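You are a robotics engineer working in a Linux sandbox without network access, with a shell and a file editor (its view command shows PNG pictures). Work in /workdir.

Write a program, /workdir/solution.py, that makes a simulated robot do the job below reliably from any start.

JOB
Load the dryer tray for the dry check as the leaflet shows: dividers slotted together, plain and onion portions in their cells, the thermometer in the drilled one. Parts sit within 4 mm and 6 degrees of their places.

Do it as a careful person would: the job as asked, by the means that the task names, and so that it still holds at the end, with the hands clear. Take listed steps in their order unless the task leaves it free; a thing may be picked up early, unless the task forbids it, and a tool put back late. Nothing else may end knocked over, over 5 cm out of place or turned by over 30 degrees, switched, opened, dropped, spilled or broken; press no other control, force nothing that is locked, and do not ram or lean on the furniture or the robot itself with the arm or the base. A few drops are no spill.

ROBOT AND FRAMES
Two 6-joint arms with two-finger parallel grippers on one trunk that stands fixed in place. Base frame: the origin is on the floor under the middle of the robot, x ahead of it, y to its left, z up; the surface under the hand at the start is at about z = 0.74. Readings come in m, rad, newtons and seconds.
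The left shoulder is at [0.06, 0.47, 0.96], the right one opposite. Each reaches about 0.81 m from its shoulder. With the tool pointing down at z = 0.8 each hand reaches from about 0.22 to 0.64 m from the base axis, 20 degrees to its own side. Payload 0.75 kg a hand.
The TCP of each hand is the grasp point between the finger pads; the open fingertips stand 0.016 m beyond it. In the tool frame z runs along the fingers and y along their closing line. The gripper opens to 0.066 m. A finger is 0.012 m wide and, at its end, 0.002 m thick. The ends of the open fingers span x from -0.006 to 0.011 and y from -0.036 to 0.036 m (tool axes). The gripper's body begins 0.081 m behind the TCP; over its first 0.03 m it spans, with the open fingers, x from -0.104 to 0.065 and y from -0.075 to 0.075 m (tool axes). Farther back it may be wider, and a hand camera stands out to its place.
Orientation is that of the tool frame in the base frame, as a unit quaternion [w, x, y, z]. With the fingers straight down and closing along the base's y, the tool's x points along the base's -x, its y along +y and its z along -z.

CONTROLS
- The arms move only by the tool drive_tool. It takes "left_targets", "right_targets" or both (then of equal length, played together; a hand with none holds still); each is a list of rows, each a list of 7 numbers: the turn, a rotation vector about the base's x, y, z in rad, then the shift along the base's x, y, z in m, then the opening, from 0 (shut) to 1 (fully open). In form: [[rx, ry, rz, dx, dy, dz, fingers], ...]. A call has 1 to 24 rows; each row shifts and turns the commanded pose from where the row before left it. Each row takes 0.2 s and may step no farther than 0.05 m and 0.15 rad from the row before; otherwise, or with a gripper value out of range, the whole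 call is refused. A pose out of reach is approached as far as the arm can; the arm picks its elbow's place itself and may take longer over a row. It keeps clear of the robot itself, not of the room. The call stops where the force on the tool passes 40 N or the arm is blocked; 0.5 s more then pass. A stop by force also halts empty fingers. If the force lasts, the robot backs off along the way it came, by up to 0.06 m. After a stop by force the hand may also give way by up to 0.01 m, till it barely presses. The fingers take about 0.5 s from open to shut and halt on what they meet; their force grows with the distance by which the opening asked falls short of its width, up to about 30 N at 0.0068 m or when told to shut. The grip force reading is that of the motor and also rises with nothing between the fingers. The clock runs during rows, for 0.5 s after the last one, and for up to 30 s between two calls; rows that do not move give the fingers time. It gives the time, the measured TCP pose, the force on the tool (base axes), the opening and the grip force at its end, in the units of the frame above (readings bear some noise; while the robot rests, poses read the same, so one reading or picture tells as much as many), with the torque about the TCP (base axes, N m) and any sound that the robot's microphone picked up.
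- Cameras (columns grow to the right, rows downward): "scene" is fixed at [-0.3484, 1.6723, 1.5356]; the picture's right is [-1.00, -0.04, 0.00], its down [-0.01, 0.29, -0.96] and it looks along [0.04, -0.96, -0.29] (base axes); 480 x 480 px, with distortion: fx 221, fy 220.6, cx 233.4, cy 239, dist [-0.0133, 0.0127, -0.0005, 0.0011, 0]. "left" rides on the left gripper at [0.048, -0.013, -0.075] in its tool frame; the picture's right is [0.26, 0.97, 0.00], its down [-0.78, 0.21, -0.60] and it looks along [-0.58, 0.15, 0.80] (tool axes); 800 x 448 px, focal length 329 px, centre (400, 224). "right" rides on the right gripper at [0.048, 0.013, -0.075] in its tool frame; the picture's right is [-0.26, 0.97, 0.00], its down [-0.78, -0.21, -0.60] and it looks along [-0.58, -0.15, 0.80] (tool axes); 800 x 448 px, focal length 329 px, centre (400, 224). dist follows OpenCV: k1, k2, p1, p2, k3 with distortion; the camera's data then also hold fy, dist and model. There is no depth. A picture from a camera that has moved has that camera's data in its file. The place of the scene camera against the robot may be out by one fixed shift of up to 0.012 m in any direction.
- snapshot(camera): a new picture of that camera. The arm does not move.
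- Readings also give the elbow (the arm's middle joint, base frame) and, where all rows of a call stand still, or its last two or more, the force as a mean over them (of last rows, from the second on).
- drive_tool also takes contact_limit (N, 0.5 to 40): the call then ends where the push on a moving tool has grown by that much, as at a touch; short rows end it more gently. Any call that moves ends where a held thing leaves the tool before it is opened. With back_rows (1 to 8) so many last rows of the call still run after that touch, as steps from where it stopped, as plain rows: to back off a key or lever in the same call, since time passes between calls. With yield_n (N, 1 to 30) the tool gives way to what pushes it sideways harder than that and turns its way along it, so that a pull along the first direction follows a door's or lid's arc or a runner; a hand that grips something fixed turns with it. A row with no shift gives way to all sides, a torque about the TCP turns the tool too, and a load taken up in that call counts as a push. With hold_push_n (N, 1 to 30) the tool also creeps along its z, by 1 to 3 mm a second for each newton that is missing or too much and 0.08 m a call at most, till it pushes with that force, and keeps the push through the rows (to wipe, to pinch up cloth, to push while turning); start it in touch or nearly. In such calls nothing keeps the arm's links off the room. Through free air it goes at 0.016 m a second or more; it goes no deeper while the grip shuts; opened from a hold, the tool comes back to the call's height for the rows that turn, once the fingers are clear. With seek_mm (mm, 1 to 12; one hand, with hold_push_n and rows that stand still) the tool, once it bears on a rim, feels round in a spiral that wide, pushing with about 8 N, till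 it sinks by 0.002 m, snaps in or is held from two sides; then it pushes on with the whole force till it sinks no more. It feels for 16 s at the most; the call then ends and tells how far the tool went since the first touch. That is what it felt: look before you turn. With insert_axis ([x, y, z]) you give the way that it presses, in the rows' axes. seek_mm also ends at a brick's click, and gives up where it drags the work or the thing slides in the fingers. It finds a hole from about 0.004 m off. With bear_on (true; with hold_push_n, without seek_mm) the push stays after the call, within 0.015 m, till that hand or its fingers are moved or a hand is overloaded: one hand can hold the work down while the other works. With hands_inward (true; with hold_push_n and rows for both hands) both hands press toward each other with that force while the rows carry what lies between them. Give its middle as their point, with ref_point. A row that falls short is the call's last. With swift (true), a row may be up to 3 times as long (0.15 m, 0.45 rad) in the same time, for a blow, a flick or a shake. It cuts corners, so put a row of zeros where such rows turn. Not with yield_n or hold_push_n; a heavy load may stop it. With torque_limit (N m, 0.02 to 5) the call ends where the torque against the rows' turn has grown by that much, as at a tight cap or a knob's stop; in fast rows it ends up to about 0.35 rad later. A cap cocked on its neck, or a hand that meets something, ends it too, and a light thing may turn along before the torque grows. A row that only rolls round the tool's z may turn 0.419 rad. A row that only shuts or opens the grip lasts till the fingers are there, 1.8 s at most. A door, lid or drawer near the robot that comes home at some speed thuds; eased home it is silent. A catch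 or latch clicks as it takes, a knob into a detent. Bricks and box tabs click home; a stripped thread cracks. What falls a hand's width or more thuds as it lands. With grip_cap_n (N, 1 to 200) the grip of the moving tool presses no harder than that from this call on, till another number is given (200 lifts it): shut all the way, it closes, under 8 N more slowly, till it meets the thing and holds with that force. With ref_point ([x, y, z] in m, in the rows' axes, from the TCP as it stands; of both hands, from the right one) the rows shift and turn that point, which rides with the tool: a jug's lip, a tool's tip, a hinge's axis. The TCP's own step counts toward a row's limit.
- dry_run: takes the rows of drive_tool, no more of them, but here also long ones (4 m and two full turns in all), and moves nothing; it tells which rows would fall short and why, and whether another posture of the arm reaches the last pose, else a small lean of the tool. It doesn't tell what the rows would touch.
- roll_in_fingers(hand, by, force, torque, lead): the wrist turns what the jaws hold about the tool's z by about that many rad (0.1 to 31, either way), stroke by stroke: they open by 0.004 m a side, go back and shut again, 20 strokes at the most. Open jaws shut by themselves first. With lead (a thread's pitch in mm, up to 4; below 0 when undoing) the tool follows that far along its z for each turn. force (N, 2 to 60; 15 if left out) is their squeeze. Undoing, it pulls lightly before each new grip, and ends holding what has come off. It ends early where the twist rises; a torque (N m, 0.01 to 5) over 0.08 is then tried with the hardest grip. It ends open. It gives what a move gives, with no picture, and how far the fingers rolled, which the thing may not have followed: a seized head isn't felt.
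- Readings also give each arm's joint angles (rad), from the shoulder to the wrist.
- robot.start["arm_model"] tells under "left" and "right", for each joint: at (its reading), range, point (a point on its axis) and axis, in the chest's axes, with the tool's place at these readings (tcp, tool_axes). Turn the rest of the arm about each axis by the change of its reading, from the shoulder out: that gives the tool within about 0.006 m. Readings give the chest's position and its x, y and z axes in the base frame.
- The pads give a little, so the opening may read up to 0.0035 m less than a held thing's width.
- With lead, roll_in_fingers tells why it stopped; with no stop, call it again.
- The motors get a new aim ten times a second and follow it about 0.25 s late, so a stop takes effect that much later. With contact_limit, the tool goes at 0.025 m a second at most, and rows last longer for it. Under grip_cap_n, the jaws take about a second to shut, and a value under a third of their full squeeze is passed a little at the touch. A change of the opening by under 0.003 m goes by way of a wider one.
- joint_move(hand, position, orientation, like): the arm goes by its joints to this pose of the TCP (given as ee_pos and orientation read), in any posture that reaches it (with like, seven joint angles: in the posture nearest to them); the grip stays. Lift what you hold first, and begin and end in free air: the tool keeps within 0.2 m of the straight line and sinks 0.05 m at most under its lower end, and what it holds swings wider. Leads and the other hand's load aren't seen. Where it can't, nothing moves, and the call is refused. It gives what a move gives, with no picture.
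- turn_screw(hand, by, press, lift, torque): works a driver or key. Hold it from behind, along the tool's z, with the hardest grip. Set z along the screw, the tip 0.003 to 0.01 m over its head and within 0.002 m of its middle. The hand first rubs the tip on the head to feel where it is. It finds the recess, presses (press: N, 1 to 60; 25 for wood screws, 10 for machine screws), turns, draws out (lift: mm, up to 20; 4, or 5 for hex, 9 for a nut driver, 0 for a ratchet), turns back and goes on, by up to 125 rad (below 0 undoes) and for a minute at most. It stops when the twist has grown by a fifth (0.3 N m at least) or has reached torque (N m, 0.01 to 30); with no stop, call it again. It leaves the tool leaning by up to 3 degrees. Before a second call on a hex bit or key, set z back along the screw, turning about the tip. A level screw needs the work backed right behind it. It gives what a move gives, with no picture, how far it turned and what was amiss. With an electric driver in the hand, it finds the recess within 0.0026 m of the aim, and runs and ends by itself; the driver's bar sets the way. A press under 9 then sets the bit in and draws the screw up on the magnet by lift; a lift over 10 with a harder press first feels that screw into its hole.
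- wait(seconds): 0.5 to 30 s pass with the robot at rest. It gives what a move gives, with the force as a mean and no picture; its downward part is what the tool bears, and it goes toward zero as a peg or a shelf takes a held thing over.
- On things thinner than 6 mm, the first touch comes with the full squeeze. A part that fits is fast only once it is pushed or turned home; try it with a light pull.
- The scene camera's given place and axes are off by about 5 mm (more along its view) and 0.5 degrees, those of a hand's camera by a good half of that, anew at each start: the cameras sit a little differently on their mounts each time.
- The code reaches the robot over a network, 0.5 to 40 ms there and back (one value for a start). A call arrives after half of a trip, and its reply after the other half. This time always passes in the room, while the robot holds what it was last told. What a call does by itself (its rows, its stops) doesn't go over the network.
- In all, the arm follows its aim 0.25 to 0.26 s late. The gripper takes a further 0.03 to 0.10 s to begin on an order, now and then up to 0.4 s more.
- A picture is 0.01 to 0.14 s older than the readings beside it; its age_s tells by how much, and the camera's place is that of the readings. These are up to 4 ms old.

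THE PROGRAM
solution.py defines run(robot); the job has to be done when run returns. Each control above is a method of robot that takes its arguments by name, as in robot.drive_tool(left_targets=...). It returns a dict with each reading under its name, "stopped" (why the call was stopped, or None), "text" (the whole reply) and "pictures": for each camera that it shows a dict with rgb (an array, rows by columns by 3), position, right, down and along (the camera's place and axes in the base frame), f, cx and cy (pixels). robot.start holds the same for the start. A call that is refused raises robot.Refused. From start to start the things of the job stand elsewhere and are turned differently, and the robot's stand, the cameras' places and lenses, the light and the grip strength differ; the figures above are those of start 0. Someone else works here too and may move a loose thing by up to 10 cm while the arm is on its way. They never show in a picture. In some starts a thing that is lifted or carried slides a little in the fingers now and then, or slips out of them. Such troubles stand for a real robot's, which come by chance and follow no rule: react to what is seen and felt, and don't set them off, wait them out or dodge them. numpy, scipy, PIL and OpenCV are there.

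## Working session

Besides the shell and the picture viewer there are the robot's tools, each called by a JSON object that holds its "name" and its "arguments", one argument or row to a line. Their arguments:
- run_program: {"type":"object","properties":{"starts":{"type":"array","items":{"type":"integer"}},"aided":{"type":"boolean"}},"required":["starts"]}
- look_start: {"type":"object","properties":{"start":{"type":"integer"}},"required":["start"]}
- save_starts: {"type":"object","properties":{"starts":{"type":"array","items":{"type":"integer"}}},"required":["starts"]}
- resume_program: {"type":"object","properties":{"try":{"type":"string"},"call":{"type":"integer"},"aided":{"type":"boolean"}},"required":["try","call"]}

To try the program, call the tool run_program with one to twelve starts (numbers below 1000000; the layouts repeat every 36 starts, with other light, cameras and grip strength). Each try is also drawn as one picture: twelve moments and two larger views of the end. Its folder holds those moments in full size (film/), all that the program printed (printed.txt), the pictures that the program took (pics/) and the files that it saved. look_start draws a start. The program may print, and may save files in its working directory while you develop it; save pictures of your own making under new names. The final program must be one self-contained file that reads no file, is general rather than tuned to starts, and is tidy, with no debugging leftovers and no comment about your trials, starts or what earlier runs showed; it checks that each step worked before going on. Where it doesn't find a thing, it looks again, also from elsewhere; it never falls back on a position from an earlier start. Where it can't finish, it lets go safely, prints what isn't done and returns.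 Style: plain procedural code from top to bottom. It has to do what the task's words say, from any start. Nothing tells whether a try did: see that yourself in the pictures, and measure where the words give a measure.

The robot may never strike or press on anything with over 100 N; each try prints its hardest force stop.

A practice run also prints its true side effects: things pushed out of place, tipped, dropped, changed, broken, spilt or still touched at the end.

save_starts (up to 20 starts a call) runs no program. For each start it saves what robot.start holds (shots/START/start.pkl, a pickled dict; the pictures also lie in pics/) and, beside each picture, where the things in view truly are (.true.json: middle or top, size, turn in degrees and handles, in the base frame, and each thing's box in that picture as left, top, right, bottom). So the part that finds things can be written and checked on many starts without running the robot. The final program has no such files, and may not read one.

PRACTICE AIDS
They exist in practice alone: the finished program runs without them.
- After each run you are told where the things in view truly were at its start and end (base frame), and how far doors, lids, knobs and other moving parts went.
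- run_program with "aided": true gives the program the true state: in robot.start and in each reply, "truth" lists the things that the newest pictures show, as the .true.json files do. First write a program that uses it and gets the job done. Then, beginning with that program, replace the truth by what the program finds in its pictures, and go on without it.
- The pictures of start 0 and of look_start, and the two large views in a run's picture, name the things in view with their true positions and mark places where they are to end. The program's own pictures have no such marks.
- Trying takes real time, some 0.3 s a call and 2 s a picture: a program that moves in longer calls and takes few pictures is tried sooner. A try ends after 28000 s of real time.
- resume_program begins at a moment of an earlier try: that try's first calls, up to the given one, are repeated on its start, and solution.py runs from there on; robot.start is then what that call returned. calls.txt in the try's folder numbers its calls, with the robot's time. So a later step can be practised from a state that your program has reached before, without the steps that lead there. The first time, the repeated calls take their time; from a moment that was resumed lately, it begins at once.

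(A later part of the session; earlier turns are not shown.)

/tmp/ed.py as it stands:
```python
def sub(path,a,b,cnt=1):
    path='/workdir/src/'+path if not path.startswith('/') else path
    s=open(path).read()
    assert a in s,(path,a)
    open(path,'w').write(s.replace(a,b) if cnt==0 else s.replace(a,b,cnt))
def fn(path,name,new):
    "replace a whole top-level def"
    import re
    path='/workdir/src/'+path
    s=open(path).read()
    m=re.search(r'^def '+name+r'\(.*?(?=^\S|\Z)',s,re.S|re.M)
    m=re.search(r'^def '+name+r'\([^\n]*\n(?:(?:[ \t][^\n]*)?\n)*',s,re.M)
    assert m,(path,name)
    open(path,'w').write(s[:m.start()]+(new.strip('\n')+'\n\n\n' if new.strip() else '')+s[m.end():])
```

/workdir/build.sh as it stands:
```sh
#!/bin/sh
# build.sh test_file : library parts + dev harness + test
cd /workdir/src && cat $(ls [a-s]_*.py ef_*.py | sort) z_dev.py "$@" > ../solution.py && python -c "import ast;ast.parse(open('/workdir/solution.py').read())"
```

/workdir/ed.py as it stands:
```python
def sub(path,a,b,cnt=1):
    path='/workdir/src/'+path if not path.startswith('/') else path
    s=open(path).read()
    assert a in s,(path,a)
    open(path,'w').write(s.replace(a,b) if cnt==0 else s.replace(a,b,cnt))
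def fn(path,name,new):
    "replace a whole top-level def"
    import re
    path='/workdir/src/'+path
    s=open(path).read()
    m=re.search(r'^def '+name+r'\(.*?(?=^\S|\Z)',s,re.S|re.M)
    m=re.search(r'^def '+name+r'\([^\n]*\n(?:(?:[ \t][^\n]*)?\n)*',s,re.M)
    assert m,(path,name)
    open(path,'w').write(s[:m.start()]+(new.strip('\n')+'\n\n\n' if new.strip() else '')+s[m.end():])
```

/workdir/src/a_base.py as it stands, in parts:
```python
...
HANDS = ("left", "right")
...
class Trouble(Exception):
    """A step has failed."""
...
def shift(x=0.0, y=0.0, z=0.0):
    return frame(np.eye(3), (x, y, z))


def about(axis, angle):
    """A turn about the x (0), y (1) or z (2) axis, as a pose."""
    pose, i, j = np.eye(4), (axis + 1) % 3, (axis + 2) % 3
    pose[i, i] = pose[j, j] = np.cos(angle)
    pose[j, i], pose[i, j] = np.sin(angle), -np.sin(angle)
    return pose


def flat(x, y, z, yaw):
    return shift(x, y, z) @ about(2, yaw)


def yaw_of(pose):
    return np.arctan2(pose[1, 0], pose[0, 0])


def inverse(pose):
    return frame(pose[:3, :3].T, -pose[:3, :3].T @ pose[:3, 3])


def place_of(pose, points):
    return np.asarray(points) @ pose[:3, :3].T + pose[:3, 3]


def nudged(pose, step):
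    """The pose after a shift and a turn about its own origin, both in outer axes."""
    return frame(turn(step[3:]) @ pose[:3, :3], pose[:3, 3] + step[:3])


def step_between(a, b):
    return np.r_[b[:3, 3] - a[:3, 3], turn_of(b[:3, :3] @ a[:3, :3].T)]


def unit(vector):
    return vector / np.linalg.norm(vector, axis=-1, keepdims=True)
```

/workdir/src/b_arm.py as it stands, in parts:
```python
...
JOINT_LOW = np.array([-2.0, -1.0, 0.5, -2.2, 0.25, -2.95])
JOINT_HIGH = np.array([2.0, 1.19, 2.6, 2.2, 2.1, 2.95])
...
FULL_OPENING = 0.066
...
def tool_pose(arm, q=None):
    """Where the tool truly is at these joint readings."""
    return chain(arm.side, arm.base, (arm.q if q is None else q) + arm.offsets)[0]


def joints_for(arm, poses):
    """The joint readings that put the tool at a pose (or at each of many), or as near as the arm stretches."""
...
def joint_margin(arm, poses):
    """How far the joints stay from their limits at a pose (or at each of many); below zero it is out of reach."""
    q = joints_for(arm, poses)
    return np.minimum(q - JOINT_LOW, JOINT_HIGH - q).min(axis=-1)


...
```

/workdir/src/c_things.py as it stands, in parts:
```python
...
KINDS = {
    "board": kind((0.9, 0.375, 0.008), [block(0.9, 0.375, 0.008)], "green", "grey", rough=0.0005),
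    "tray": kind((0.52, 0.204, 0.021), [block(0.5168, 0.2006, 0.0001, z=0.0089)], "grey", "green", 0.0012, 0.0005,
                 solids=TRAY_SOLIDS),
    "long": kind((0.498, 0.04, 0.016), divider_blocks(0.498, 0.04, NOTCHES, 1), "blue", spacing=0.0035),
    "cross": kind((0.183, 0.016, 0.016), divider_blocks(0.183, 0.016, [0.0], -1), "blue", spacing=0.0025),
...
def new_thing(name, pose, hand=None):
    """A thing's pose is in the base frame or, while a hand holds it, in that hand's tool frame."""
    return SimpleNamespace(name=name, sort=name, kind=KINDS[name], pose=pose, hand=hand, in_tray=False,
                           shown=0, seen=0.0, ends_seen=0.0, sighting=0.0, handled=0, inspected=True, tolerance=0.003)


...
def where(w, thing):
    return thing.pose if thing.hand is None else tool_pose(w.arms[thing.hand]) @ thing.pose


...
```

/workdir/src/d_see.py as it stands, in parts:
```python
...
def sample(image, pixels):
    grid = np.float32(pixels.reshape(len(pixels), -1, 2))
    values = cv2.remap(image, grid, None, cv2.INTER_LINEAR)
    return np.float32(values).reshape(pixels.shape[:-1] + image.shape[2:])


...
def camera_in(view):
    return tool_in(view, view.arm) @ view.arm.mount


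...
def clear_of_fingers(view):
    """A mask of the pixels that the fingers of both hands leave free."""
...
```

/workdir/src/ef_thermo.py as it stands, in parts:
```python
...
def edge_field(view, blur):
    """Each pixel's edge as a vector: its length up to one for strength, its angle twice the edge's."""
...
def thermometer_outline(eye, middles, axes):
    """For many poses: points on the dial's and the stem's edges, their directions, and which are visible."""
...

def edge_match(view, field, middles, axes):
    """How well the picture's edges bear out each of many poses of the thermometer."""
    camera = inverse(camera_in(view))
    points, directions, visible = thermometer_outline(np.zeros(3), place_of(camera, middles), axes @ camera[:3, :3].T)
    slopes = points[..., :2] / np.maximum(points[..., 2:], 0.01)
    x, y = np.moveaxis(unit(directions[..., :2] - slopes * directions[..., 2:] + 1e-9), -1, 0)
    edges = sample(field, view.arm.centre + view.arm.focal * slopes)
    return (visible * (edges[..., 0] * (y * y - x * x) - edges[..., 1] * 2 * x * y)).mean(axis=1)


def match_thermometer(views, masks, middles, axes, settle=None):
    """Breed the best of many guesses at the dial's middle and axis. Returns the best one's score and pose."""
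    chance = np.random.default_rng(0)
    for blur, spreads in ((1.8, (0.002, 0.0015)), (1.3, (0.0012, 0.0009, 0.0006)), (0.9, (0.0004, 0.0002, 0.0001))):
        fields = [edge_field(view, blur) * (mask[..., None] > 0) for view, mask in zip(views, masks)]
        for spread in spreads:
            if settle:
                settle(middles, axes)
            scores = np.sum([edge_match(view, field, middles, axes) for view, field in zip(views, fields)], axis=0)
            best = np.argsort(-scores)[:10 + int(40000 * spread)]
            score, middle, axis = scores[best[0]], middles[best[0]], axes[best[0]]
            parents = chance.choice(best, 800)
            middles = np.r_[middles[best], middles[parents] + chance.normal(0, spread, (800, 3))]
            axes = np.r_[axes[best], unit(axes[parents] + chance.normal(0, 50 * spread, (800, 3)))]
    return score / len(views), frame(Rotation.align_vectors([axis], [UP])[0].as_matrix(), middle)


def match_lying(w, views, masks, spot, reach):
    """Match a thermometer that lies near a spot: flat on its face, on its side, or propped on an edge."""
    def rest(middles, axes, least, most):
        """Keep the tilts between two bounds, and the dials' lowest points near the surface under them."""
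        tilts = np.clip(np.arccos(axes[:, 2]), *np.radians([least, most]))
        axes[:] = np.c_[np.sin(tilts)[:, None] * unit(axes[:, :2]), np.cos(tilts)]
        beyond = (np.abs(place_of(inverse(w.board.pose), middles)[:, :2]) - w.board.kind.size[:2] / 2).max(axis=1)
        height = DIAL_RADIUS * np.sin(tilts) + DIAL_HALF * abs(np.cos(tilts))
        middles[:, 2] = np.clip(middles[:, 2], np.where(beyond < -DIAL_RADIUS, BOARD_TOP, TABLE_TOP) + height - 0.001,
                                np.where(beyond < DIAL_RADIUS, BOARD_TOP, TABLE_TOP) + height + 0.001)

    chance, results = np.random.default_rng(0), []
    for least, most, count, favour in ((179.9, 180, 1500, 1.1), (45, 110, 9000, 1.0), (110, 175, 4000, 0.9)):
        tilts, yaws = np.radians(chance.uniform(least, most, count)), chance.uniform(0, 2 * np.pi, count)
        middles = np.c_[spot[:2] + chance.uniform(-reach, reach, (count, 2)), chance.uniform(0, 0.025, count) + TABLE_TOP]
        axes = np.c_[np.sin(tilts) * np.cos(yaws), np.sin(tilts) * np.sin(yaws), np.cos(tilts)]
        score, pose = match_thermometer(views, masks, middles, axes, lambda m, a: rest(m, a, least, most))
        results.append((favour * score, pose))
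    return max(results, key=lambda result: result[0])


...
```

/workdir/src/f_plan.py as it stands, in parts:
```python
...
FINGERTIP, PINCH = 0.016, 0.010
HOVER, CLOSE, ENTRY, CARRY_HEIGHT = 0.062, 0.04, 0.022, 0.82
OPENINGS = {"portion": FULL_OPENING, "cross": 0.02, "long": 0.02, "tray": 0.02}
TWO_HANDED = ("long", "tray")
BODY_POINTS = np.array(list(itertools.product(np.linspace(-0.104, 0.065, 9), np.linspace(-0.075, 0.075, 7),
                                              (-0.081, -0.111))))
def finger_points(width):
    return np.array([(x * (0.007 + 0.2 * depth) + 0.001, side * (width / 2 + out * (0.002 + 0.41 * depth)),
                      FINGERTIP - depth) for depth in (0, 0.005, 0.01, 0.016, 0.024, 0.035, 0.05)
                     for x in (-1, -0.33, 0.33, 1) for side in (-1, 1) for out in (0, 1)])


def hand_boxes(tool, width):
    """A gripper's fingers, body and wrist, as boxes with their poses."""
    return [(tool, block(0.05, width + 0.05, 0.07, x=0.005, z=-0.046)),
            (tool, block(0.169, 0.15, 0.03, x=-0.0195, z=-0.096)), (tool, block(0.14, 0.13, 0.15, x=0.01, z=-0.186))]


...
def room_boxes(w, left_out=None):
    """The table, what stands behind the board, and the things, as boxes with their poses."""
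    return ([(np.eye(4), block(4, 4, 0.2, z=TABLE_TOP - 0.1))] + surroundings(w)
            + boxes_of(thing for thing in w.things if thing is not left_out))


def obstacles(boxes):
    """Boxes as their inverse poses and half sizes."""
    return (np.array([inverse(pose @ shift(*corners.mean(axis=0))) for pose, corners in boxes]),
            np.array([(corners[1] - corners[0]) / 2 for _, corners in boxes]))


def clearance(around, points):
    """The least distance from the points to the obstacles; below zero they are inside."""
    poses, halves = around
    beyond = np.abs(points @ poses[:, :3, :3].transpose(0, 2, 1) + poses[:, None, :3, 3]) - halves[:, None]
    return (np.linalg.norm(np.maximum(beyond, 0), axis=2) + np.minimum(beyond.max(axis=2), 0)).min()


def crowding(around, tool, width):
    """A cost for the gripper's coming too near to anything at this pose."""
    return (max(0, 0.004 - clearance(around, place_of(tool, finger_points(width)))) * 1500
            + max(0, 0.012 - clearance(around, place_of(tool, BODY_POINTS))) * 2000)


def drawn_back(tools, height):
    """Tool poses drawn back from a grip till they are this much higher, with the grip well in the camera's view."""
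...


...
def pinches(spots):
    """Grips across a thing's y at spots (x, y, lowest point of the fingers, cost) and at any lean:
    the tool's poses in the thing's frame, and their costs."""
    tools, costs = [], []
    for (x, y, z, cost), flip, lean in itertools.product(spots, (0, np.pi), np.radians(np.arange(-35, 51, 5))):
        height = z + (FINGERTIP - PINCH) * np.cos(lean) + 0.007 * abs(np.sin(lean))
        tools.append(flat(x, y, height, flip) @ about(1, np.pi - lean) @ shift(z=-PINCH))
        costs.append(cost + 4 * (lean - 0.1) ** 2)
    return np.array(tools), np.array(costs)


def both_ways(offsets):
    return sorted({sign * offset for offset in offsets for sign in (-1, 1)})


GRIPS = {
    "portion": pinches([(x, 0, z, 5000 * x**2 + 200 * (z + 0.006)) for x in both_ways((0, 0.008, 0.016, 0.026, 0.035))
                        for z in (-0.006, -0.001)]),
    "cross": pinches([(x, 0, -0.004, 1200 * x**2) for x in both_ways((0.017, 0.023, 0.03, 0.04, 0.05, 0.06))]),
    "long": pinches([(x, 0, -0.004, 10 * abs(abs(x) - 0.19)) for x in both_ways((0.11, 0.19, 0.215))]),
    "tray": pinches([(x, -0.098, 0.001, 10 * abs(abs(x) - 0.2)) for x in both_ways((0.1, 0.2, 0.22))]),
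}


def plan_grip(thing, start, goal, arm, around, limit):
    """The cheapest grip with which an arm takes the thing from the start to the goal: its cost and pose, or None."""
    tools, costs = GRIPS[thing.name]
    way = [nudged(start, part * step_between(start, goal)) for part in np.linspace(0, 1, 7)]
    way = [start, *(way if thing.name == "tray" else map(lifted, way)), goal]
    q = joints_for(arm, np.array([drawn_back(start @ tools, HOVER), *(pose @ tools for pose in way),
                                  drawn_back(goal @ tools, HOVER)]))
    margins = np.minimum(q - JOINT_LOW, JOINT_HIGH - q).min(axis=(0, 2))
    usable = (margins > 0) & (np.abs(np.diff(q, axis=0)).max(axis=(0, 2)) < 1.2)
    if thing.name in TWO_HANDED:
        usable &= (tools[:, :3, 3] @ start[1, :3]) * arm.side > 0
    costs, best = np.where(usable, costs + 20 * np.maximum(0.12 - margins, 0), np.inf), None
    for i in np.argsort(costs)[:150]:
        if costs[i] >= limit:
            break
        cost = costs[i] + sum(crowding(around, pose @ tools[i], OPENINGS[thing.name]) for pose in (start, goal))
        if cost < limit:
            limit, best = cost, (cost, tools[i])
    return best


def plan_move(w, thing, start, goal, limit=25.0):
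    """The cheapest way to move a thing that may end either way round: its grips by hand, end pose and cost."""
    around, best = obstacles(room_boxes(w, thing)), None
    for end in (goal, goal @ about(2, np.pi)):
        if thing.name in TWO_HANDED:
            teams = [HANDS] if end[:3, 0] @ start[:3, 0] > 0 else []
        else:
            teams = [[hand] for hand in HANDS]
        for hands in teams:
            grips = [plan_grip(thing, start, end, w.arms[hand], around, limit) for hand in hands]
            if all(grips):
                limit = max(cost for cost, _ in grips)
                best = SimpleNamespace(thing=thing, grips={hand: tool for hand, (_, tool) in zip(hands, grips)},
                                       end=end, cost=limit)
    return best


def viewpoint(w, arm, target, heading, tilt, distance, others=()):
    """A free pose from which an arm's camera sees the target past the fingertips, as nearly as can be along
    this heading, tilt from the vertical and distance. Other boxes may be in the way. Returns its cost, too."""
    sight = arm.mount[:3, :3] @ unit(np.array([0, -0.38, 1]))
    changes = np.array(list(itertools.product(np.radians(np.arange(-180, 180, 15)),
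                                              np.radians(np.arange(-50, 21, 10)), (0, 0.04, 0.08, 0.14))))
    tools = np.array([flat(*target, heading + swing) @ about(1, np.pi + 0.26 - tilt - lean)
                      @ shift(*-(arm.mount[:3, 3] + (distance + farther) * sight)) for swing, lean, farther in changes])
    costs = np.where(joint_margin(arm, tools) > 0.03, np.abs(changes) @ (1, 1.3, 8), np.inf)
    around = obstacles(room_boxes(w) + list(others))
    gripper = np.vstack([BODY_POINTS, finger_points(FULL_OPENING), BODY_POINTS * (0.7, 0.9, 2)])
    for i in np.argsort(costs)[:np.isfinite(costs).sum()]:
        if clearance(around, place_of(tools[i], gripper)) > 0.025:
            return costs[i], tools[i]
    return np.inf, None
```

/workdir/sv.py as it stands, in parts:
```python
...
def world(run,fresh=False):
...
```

```bash
cd /workdir && export OMP_NUM_THREADS=1 OPENBLAS_NUM_THREADS=1 && cp -r src src_bak1 && python - <<'E'
from ed import *
# ---- thermometer matching
fn('ef_thermo.py','edge_match','''
def edge_match(view, field, middles, axes):
    """How well the picture's edges bear out each of many poses of the thermometer, and how much of it is in view."""
    camera = inverse(camera_in(view))
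    points, directions, visible = thermometer_outline(np.zeros(3), place_of(camera, middles), axes @ camera[:3, :3].T)
    slopes = points[..., :2] / np.maximum(points[..., 2:], 0.01)
    x, y = np.moveaxis(unit(directions[..., :2] - slopes * directions[..., 2:] + 1e-9), -1, 0)
    edges = sample(field, view.arm.centre + view.arm.focal * slopes)
    match = edges[..., 0] * (y * y - x * x) - edges[..., 1] * 2 * x * y
    return (visible * match).mean(axis=1), (visible * edges.any(axis=2)).mean(axis=1)
''')
fn('ef_thermo.py','match_thermometer','''
def match_thermometer(views, masks, middles, axes, restrain):
    """Breed the best of many guesses at the dial's middle and axis; `restrain` mends them and gives their costs.

    Returns the best one's score, the share of its edges in view that match, and its pose.
    """
    chance = np.random.default_rng(0)
    for blur, spreads in ((1.8, (0.002, 0.0015)), (1.3, (0.0012, 0.0009, 0.0006)), (0.9, (0.0004, 0.0002, 0.0001))):
        fields = [edge_field(view, blur) * (mask[..., None] > 0) for view, mask in zip(views, masks)]
        for spread in spreads:
            costs = restrain(middles, axes)
            scores, shown = np.mean([edge_match(*pair, middles, axes) for pair in zip(views, fields)], axis=0)
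            best = np.argsort(costs - scores)[:10 + int(40000 * spread)]
            parents = chance.choice(best, 800)
            middles = np.r_[middles[best], middles[parents] + chance.normal(0, spread, (800, 3))]
            axes = np.r_[axes[best], unit(axes[parents] + chance.normal(0, 50 * spread, (800, 3)))]
    pose = flat(*middles[0], np.arctan2(axes[0, 1], axes[0, 0])) @ about(1, np.arccos(np.clip(axes[0, 2], -1, 1)))
    return scores[best[0]], scores[best[0]] / (shown[best[0]] + 0.05), pose


def match_again(w, views, thing, doubt):
    """Update the thermometer near where it is thought to be; the doubt is along its holder's axes."""
    holder = np.eye(4) if thing.hand is None else tool_pose(w.arms[thing.hand])
    expected, chance = holder @ thing.pose, np.random.default_rng(0)
    middle, axis, inward = expected[:3, 3], expected[:3, 2], holder[:3, :3]

    def restrain(middles, axes):
        steps = np.clip(np.c_[(middles - middle) @ inward, np.cross(axis, axes) @ inward] / doubt, -3, 3)
        middles[:] = middle + (steps * doubt)[:, :3] @ inward.T
        axes[:] = unit(axis + np.cross((steps * doubt)[:, 3:] @ inward.T, axis))
        return 0.004 * (steps**2).sum(axis=1)

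    guesses = chance.normal(0, 1.3 * doubt, (5000, 6))
    _, thing.seen, pose = match_thermometer(views, [clear_of_fingers(view) for view in views], middle + guesses[:, :3] @ inward.T,
                                            unit(axis + np.cross(guesses[:, 3:] @ inward.T, axis)), restrain)
    step = np.r_[pose[:3, 3] - middle, np.cross(axis, pose[:3, 2])]
    thing.pose, thing.ends_seen = inverse(holder) @ nudged(expected, step), 1.0
    w.measured = [SimpleNamespace(view=view, thermometer=True) for view in views]  # dev
''')
sub('ef_thermo.py','''+ height + 0.001)
''','''+ height + 0.001)
        return 0
''')
sub('ef_thermo.py','''        score, pose = match_thermometer(views, masks, middles, axes, lambda m, a: rest(m, a, least, most))
        results.append((favour * score, pose))
    return max(results, key=lambda result: result[0])''','''        score, share, pose = match_thermometer(views, masks, middles, axes, lambda m, a: rest(m, a, least, most))
        results.append((favour * score, share, pose))
    w.results = results  # dev
    return max(results, key=lambda result: result[0])''')

# ---- planning
sub('f_plan.py','OPENINGS = {"portion": FULL_OPENING, "cross": 0.02, "long": 0.02, "tray": 0.02}',
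 'OPENINGS = {"portion": FULL_OPENING, "cross": 0.02, "long": 0.02, "tray": 0.02, "stem": 0.018, "dial": 0.046}')
sub('f_plan.py','''

def hand_boxes''','''

def hand_points(width):
    return np.vstack([finger_points(width), BODY_POINTS, BODY_POINTS * (0.7, 0.9, 2)])


def hand_boxes''')
sub('f_plan.py','''    gripper = np.vstack([BODY_POINTS, finger_points(FULL_OPENING), BODY_POINTS * (0.7, 0.9, 2)])
''','')
sub('f_plan.py','place_of(tools[i], gripper)','place_of(tools[i], hand_points(FULL_OPENING))')
sub('f_plan.py','costs.append(cost + 4 * (lean - 0.1) ** 2)','costs.append(cost)')
sub('f_plan.py','''def both_ways''','''def round_grips(spots, angles):
    """Grips across the thermometer's axis at spots (z, depth in the fingers, cost), from all sides and at these angles
    (degrees, cost) to that axis: the tool's poses in its frame, and their costs."""
    choices = list(itertools.product(spots, angles, np.radians(np.arange(0, 360, 15))))
    return (np.array([flat(0, 0, z, spin) @ about(1, np.radians(angle)) @ shift(z=depth - FINGERTIP)
                      for (z, depth, _), (angle, _), spin in choices]),
            np.array([spot[2] + angle[1] for spot, angle, _ in choices]))


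def both_ways''')
sub('f_plan.py','''for x in both_ways((0.1, 0.2, 0.22))]),
''','''for x in both_ways((0.1, 0.2, 0.22))]),
    "stem": round_grips([(-0.027, 0.007, 0), (-0.022, 0.004, 1), (-0.018, 0.003, 2)],
                        [(angle, (angle / 80) ** 4) for angle in range(-100, 101, 10)]),
    "dial": round_grips([(0, 0.008, 0), (0, 0.003, 1)], [(angle, 0) for angle in range(0, 360, 10)]),
''')
fn('f_plan.py','plan_grip','''
def plan_grip(part, start, goal, arm, around, limit):
    """The cheapest grip with which an arm takes a thing by this part from the start to the goal: its cost and pose."""
    tools, costs = GRIPS[part]
    for pose in (start, goal):
        heights = (pose @ tools)[:, 2, :3]
        leans = np.arctan2(-heights[:, 0], -heights[:, 2])
        costs = np.where(np.abs(leans - 0.13) < 0.92, costs + 2 * (leans - 0.1) ** 2 + 10 * heights[:, 1] ** 2, np.inf)
    tools, costs = tools[costs < limit], costs[costs < limit]
    way = [nudged(start, share * step_between(start, goal)) for share in np.linspace(0, 1, 7)]
    way = [start, *(way if part == "tray" else map(lifted, way)), goal]
    q = joints_for(arm, np.array([drawn_back(start @ tools, HOVER), *(pose @ tools for pose in way),
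                                  drawn_back(goal @ tools, HOVER)]))
    margins = np.minimum(q - JOINT_LOW, JOINT_HIGH - q).min(axis=(0, 2))
    usable = (margins > 0) & (np.abs(np.diff(q, axis=0)).max(axis=(0, 2)) < 1.2)
    if part in TWO_HANDED:
        usable &= (tools[:, :3, 3] @ start[1, :3]) * arm.side > 0
    costs, best = np.where(usable, costs + 20 * np.maximum(0.12 - margins, 0), np.inf), None
    for i in np.argsort(costs)[:150]:
        if costs[i] >= limit:
            break
        cost = costs[i] + sum(crowding(around, pose @ tools[i], OPENINGS[part]) for pose in (start, goal))
        if part == "stem":
            cost += 2 * crowding(obstacles([(np.eye(4), KINDS["thermometer"].solids[0])]), tools[i], OPENINGS[part])
        if cost < limit:
            limit, best = cost, (cost, tools[i])
    return best
''')
fn('f_plan.py','plan_move','''
def plan_move(w, thing, start, goal, limit=25.0):
    """The cheapest way to move a thing: the part to hold it by, the grips by hand, its end pose and the cost.

    Dividers and portions may end either way round.
    """
    around, best = obstacles(room_boxes(w, thing)), None
    if thing.name == "thermometer":
        options = itertools.product(("stem", "dial"), [goal], [[hand] for hand in HANDS])
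    elif thing.name in TWO_HANDED:
        options = [(thing.name, goal @ about(2, np.pi * (goal[:3, 0] @ start[:3, 0] < 0)), HANDS)]
    else:
        options = itertools.product([thing.name], (goal, goal @ about(2, np.pi)), [[hand] for hand in HANDS])
    for part, end, hands in options:
        grips = [plan_grip(part, start, end, w.arms[hand], around, limit) for hand in hands]
        if all(grips):
            limit = max(cost for cost, _ in grips)
            best = SimpleNamespace(thing=thing, part=part, grips={hand: tool for hand, (_, tool) in zip(hands, grips)},
                                   end=end, cost=limit)
    return best


def plan_entry(w, thing, goal):
    """The right hand's best grip on the dial for standing the thermometer at the goal."""
    best = plan_grip("dial", goal, goal, w.arms["right"], obstacles(room_boxes(w, thing)), 25)
    return best and SimpleNamespace(thing=thing, part="dial", grips={"right": best[1]}, end=goal, cost=best[0])


def plan_meeting(w, stem_grip, dial_grip):
    """Poses in which the left hand holds out the thermometer by its stem and the right one takes its dial."""
    spins = np.array([about(2, spin) for spin in np.radians(np.arange(0, 360, 15))])
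    options = []
    for heading, tilt in itertools.product(np.radians(np.arange(-150, -29, 15)), np.radians(np.arange(45, 136, 15))):
        pose = flat(w.tray.pose[0, 3] - 0.18, 0, MEETING_HEIGHT, heading) @ about(1, tilt)
        ranked = []
        for arm, grip in zip(w.arms.values(), (stem_grip, dial_grip)):
            tools = pose @ spins @ grip
            margins = np.minimum(joint_margin(arm, tools), joint_margin(arm, tools @ shift(z=-HOVER)))
            costs = 20 * np.maximum(0.25 - margins, 0) + 0.3 * (joints_for(arm, tools)[:, 3:] - (0, 1.3, 0)) ** 2 @ (1, 1, 1)
            ranked.append([(costs[i] + tools[i, 2, 2], tools[i]) for i in np.argsort(costs)[:4] if margins[i] > 0.03])
        options += [(a + b, left, right) for (a, left), (b, right) in itertools.product(*ranked)]
    for _, left, right in sorted(options, key=lambda option: option[0]):
        if min(clearance(obstacles(hand_boxes(a, 0.046)), place_of(b, hand_points(0.046)[len(finger_points(0)):]))
               for a, b in ((left, right), (right, left))) > 0.04:
            return left
    raise Trouble("the hands cannot meet")
''')
sub('f_plan.py','HOVER, CLOSE, ENTRY, CARRY_HEIGHT = 0.062, 0.04, 0.022, 0.82','HOVER, CLOSE, ENTRY = 0.062, 0.04, 0.022\nCARRY_HEIGHT, MEETING_HEIGHT = 0.82, 0.92')
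E
cat > q5.py <<'E'
import sv,solution as S,numpy as np,off,time
w,views=sv.world('016_start37')
th=S.new_thing('thermometer',S.flat(.63,.33,.7525,0)@S.about(1,np.pi));w.things=[w.board,w.tray,th]
for tx,ty in((.53,0.12),(.579,.02),(.629,-.08),(.629,.12)):
    w.tray.pose=S.flat(tx,ty,.7585,-np.pi/2);w.board.pose=S.flat(tx-.076,ty,.744,np.pi/2)
    goal=w.tray.pose@S.shift(.197,-.0468,.029)
    t=time.time();p=S.plan_entry(w,th,goal);g=p.grips['right'];T=goal@g
    print(tx,ty,'entry cost %.1f lean %.0f yaw %.0f'%(p.cost,np.degrees(np.arcsin(-T[2,0])),np.degrees(S.yaw_of(T@S.about(1,np.pi)))),'%.1fs'%(time.time()-t))
    for ang in(-100,-50,0,30,50,90,100):
        sg=S.shift(z=-.027)@S.about(1,np.radians(ang))@S.shift(z=-.009)
        t=time.time()
        try: L=S.plan_meeting(w,sg,g);print('  ',ang,'left z',L[:3,2].round(2),'x',L[:3,0].round(2),'axis',(L@S.inverse(sg))[:3,2].round(2),'q',S.joints_for(w.arms['left'],L).round(1),'%.1fs'%(time.time()-t))
        except S.Trouble as e: print('  ',ang,e)
E
./build.sh t_job.py && python q5.py
```

```text
0.53 0.12 entry cost 0.0 lean 10 yaw 75 0.0s
   -100 the hands cannot meet
   -50 left z [ 0.9  -0.29 -0.32] x [ 0.22 -0.32  0.92] axis [ 0.75 -0.43  0.5 ] q [ 1.4  0.5  1.9 -1.7  1.  -1. ] 0.1s
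   0 left z [ 0.22 -0.84 -0.5 ] x [-0.77 -0.47  0.43] axis [ 0.22 -0.84 -0.5 ] q [ 0.8  0.3  2.   1.9  0.4 -0.1] 0.1s
   30 left z [ 0.07 -0.82 -0.57] x [-0.85  0.25 -0.46] axis [ 0.48 -0.84 -0.26] q [ 0.8  0.3  1.9  1.5  0.6 -0.9] 0.1s
   50 left z [ 0.21 -0.37 -0.91] x [-0.45  0.78 -0.42] axis [ 0.48 -0.84 -0.26] q [ 1.   0.3  1.6  0.1  0.8 -0. ] 0.1s
   90 the hands cannot meet
   100 the hands cannot meet
0.579 0.02 entry cost 0.0 lean 10 yaw 135 0.0s
   -100 the hands cannot meet
   -50 left z [-0.2  -0.98 -0.07] x [ 0.17 -0.1   0.98] axis [ 0.   -0.71  0.71] q [0.6 0.8 1.6 1.8 1.3 0.9] 0.1s
   0 left z [-0.25 -0.93  0.26] x [-0.64  0.36  0.68] axis [-0.25 -0.93  0.26] q [ 0.6  0.9  1.5  2.   1.6 -0.1] 0.1s
   30 left z [ 0.15 -0.75 -0.64] x [-0.71  0.37 -0.6 ] axis [ 0.48 -0.84 -0.26] q [ 0.8  0.3  1.8  1.2  0.5 -0.8] 0.1s
   50 left z [ 0.21 -0.37 -0.91] x [-0.45  0.78 -0.42] axis [ 0.48 -0.84 -0.26] q [ 0.9  0.4  1.5  0.1  0.8 -0.1] 0.1s
   90 the hands cannot meet
   100 the hands cannot meet
0.629 -0.08 entry cost 0.0 lean 10 yaw -45 0.0s
   -100 the hands cannot meet
   -50 left z [-0.2  -0.98 -0.07] x [ 0.17 -0.1   0.98] axis [ 0.   -0.71  0.71] q [0.5 0.9 1.4 1.8 1.3 1.1] 0.1s
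   0 left z [ 0. -1.  0.] x [-0.71  0.    0.71] axis [ 0. -1.  0.] q [ 0.5  0.8  1.6  2.   1.2 -0.1] 0.1s
   30 left z [-0.05 -0.76 -0.64] x [-0.59  0.54 -0.6 ] axis [ 0.25 -0.93 -0.26] q [ 0.6  0.6  1.4  1.   0.9 -0.9] 0.1s
   50 left z [ 0.11 -0.41 -0.91] x [-0.23  0.88 -0.42] axis [ 0.25 -0.93 -0.26] q [ 0.8  0.6  1.2  0.3  1.  -0.6] 0.1s
   90 the hands cannot meet
   100 the hands cannot meet
0.629 0.12 entry cost 0.2 lean 20 yaw 30 0.0s
   -100 left z [-0.44 -0.76 -0.47] x [ 0.43 -0.64  0.63] axis [ 0.5  -0.5   0.71] q [0.6 0.9 1.  1.1 1.4 2.1] 0.2s
   -50 left z [-0.   -0.94 -0.34] x [ 0.   -0.34  0.94] axis [ 0.   -0.87  0.5 ] q [0.6 0.6 1.6 1.7 0.9 1. ] 0.1s
   0 left z [ 0.   -0.97 -0.26] x [-0.87 -0.13  0.48] axis [ 0.   -0.97 -0.26] q [ 0.6  0.6  1.6  1.7  1.  -0.1] 0.1s
   30 left z [-0.05 -0.76 -0.64] x [-0.59  0.54 -0.6 ] axis [ 0.25 -0.93 -0.26] q [ 0.6  0.6  1.4  1.   0.9 -0.9] 0.1s
   50 left z [ 0.21 -0.37 -0.91] x [-0.45  0.78 -0.42] axis [ 0.48 -0.84 -0.26] q [ 0.8  0.5  1.3  0.1  0.9 -0.2] 0.1s
   90 left z [-0.32 -0.93 -0.18] x [-0.61  0.35 -0.71] axis [ 0.61 -0.35  0.71] q [ 0.5  0.9  1.3  1.6  1.3 -1.4] 0.9s
   100 the hands cannot meet
```

```bash
cd /workdir && export OMP_NUM_THREADS=1 OPENBLAS_NUM_THREADS=1 && python - <<'E'
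from ed import *
sub('f_plan.py','def plan_grip(part, start, goal, arm, around, limit):','def plan_grip(part, start, goal, arm, around, limit, best_lean=0.1):')
sub('f_plan.py','2 * (leans - 0.1) ** 2','2 * (leans - best_lean) ** 2')
sub('f_plan.py','obstacles(room_boxes(w, thing)), 25)\n','obstacles(room_boxes(w, thing)), 25, 0.52)\n')
sub('f_plan.py','''"""The right hand's best grip on the dial for standing the thermometer at the goal."""''','''"""The right hand's best grip on the dial for standing the thermometer at the goal. It leans, to see the stem."""''')
E
./build.sh t_job.py && python q5.py
```

```text
0.53 0.12 entry cost 0.0 lean 30 yaw -15 0.0s
   -100 left z [-0.63 -0.71 -0.3 ] x [ 0.4  -0.63  0.66] axis [ 0.5  -0.5   0.71] q [0.6 0.8 1.3 1.3 1.5 1.8] 0.3s
   -50 left z [ 0.9  -0.29 -0.32] x [ 0.22 -0.32  0.92] axis [ 0.75 -0.43  0.5 ] q [ 1.4  0.5  1.9 -1.7  1.  -1. ] 0.1s
   0 left z [ 0.   -0.87 -0.5 ] x [-0.87 -0.25  0.43] axis [ 0.   -0.87 -0.5 ] q [0.7 0.3 1.9 1.6 0.7 0.1] 0.1s
   30 left z [ 0.35 -0.35 -0.87] x [-0.61  0.61 -0.5 ] axis [ 0.61 -0.61 -0.5 ] q [ 1.1  0.3  1.6 -0.2  0.7  0.5] 0.1s
   50 left z [ 0.3  -0.3  -0.91] x [-0.64  0.64 -0.42] axis [ 0.68 -0.68 -0.26] q [ 1.1  0.3  1.6 -0.1  0.8  0.4] 0.1s
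   90 left z [-0.36 -0.79 -0.5 ] x [-0.35  0.61 -0.71] axis [ 0.35 -0.61  0.71] q [ 0.7  0.6  1.6  1.3  1.1 -1.4] 0.8s
   100 left z [-0.5  -0.81  0.31] x [-0.67  0.58  0.45] axis [ 0.75 -0.43 -0.5 ] q [ 0.7  0.9  1.5  1.9  1.8 -0.3] 1.2s
0.579 0.02 entry cost 0.0 lean 30 yaw 60 0.0s
   -100 left z [-0.43 -0.85 -0.3 ] x [ 0.55 -0.51  0.66] axis [ 0.61 -0.35  0.71] q [0.6 0.8 1.4 1.4 1.3 1.8] 0.2s
   -50 left z [ 0.9  -0.29 -0.32] x [ 0.22 -0.32  0.92] axis [ 0.75 -0.43  0.5 ] q [ 1.3  0.5  1.8 -1.8  0.9 -1. ] 0.1s
   0 left z [ 0.   -0.87 -0.5 ] x [-0.97 -0.13  0.22] axis [ 0.   -0.87 -0.5 ] q [ 0.7  0.4  1.7  1.4  0.8 -0.1] 0.1s
   30 left z [ 0.25 -0.43 -0.87] x [-0.43  0.75 -0.5 ] axis [ 0.43 -0.75 -0.5 ] q [ 0.9  0.4  1.5  0.1  0.7 -0.2] 0.1s
   50 left z [ 0.3  -0.3  -0.91] x [-0.64  0.64 -0.42] axis [ 0.68 -0.68 -0.26] q [ 1.   0.4  1.5 -0.1  0.8  0.3] 0.1s
   90 left z [-0.57 -0.74 -0.35] x [-0.35  0.61 -0.71] axis [ 0.35 -0.61  0.71] q [ 0.6  0.9  1.2  1.2  1.5 -1.3] 0.7s
   100 left z [-0.64 -0.77  0.04] x [-0.74  0.63  0.25] axis [ 0.84 -0.48 -0.26] q [ 0.6  1.   1.1  1.6  1.7 -0.3] 1.3s
0.629 -0.08 entry cost 0.0 lean 30 yaw -30 0.0s
   -100 left z [-0.44 -0.76 -0.47] x [ 0.43 -0.64  0.63] axis [ 0.5  -0.5   0.71] q [0.6 0.9 1.  1.1 1.4 2.1] 0.2s
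   -50 left z [ 0.9  -0.29 -0.32] x [ 0.22 -0.32  0.92] axis [ 0.75 -0.43  0.5 ] q [ 1.1  0.6  1.7 -1.8  0.8 -1. ] 0.1s
   0 left z [ 0.   -0.87 -0.5 ] x [-0.97 -0.13  0.22] axis [ 0.   -0.87 -0.5 ] q [0.6 0.6 1.5 1.3 0.9 0. ] 0.1s
   30 left z [ 0.25 -0.43 -0.87] x [-0.43  0.75 -0.5 ] axis [ 0.43 -0.75 -0.5 ] q [ 0.8  0.5  1.4  0.2  0.8 -0.3] 0.1s
   50 left z [ 0.21 -0.37 -0.91] x [-0.45  0.78 -0.42] axis [ 0.48 -0.84 -0.26] q [ 0.8  0.5  1.3  0.1  0.9 -0.2] 0.1s
   90 left z [-0.36 -0.79 -0.5 ] x [-0.35  0.61 -0.71] axis [ 0.35 -0.61  0.71] q [ 0.6  0.8  1.1  1.1  1.3 -1.2] 0.5s
   100 left z [ 0.93 -0.06  0.37] x [ 0.34  0.52 -0.78] axis [-0.5  -0.5   0.71] q [ 1.1  1.1  1.4 -2.2  1.6  2. ] 1.2s
0.629 0.12 entry cost 0.0 lean 30 yaw 30 0.0s
   -100 left z [-0.44 -0.76 -0.47] x [ 0.43 -0.64  0.63] axis [ 0.5  -0.5   0.71] q [0.6 0.9 1.  1.1 1.4 2.1] 0.2s
   -50 left z [ 0.9  -0.29 -0.32] x [ 0.22 -0.32  0.92] axis [ 0.75 -0.43  0.5 ] q [ 1.1  0.6  1.7 -1.8  0.8 -1. ] 0.1s
   0 left z [ 0.   -0.87 -0.5 ] x [-0.97 -0.13  0.22] axis [ 0.   -0.87 -0.5 ] q [0.6 0.6 1.5 1.3 0.9 0. ] 0.1s
   30 left z [ 0.25 -0.43 -0.87] x [-0.43  0.75 -0.5 ] axis [ 0.43 -0.75 -0.5 ] q [ 0.8  0.5  1.4  0.2  0.8 -0.3] 0.1s
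   50 left z [ 0.21 -0.37 -0.91] x [-0.45  0.78 -0.42] axis [ 0.48 -0.84 -0.26] q [ 0.8  0.5  1.3  0.1  0.9 -0.2] 0.1s
   90 left z [-0.36 -0.79 -0.5 ] x [-0.35  0.61 -0.71] axis [ 0.35 -0.61  0.71] q [ 0.6  0.8  1.1  1.1  1.3 -1.2] 0.3s
   100 left z [ 0.93 -0.06  0.37] x [ 0.34  0.52 -0.78] axis [-0.5  -0.5   0.71] q [ 1.1  1.1  1.4 -2.2  1.6  2. ] 0.8s
```

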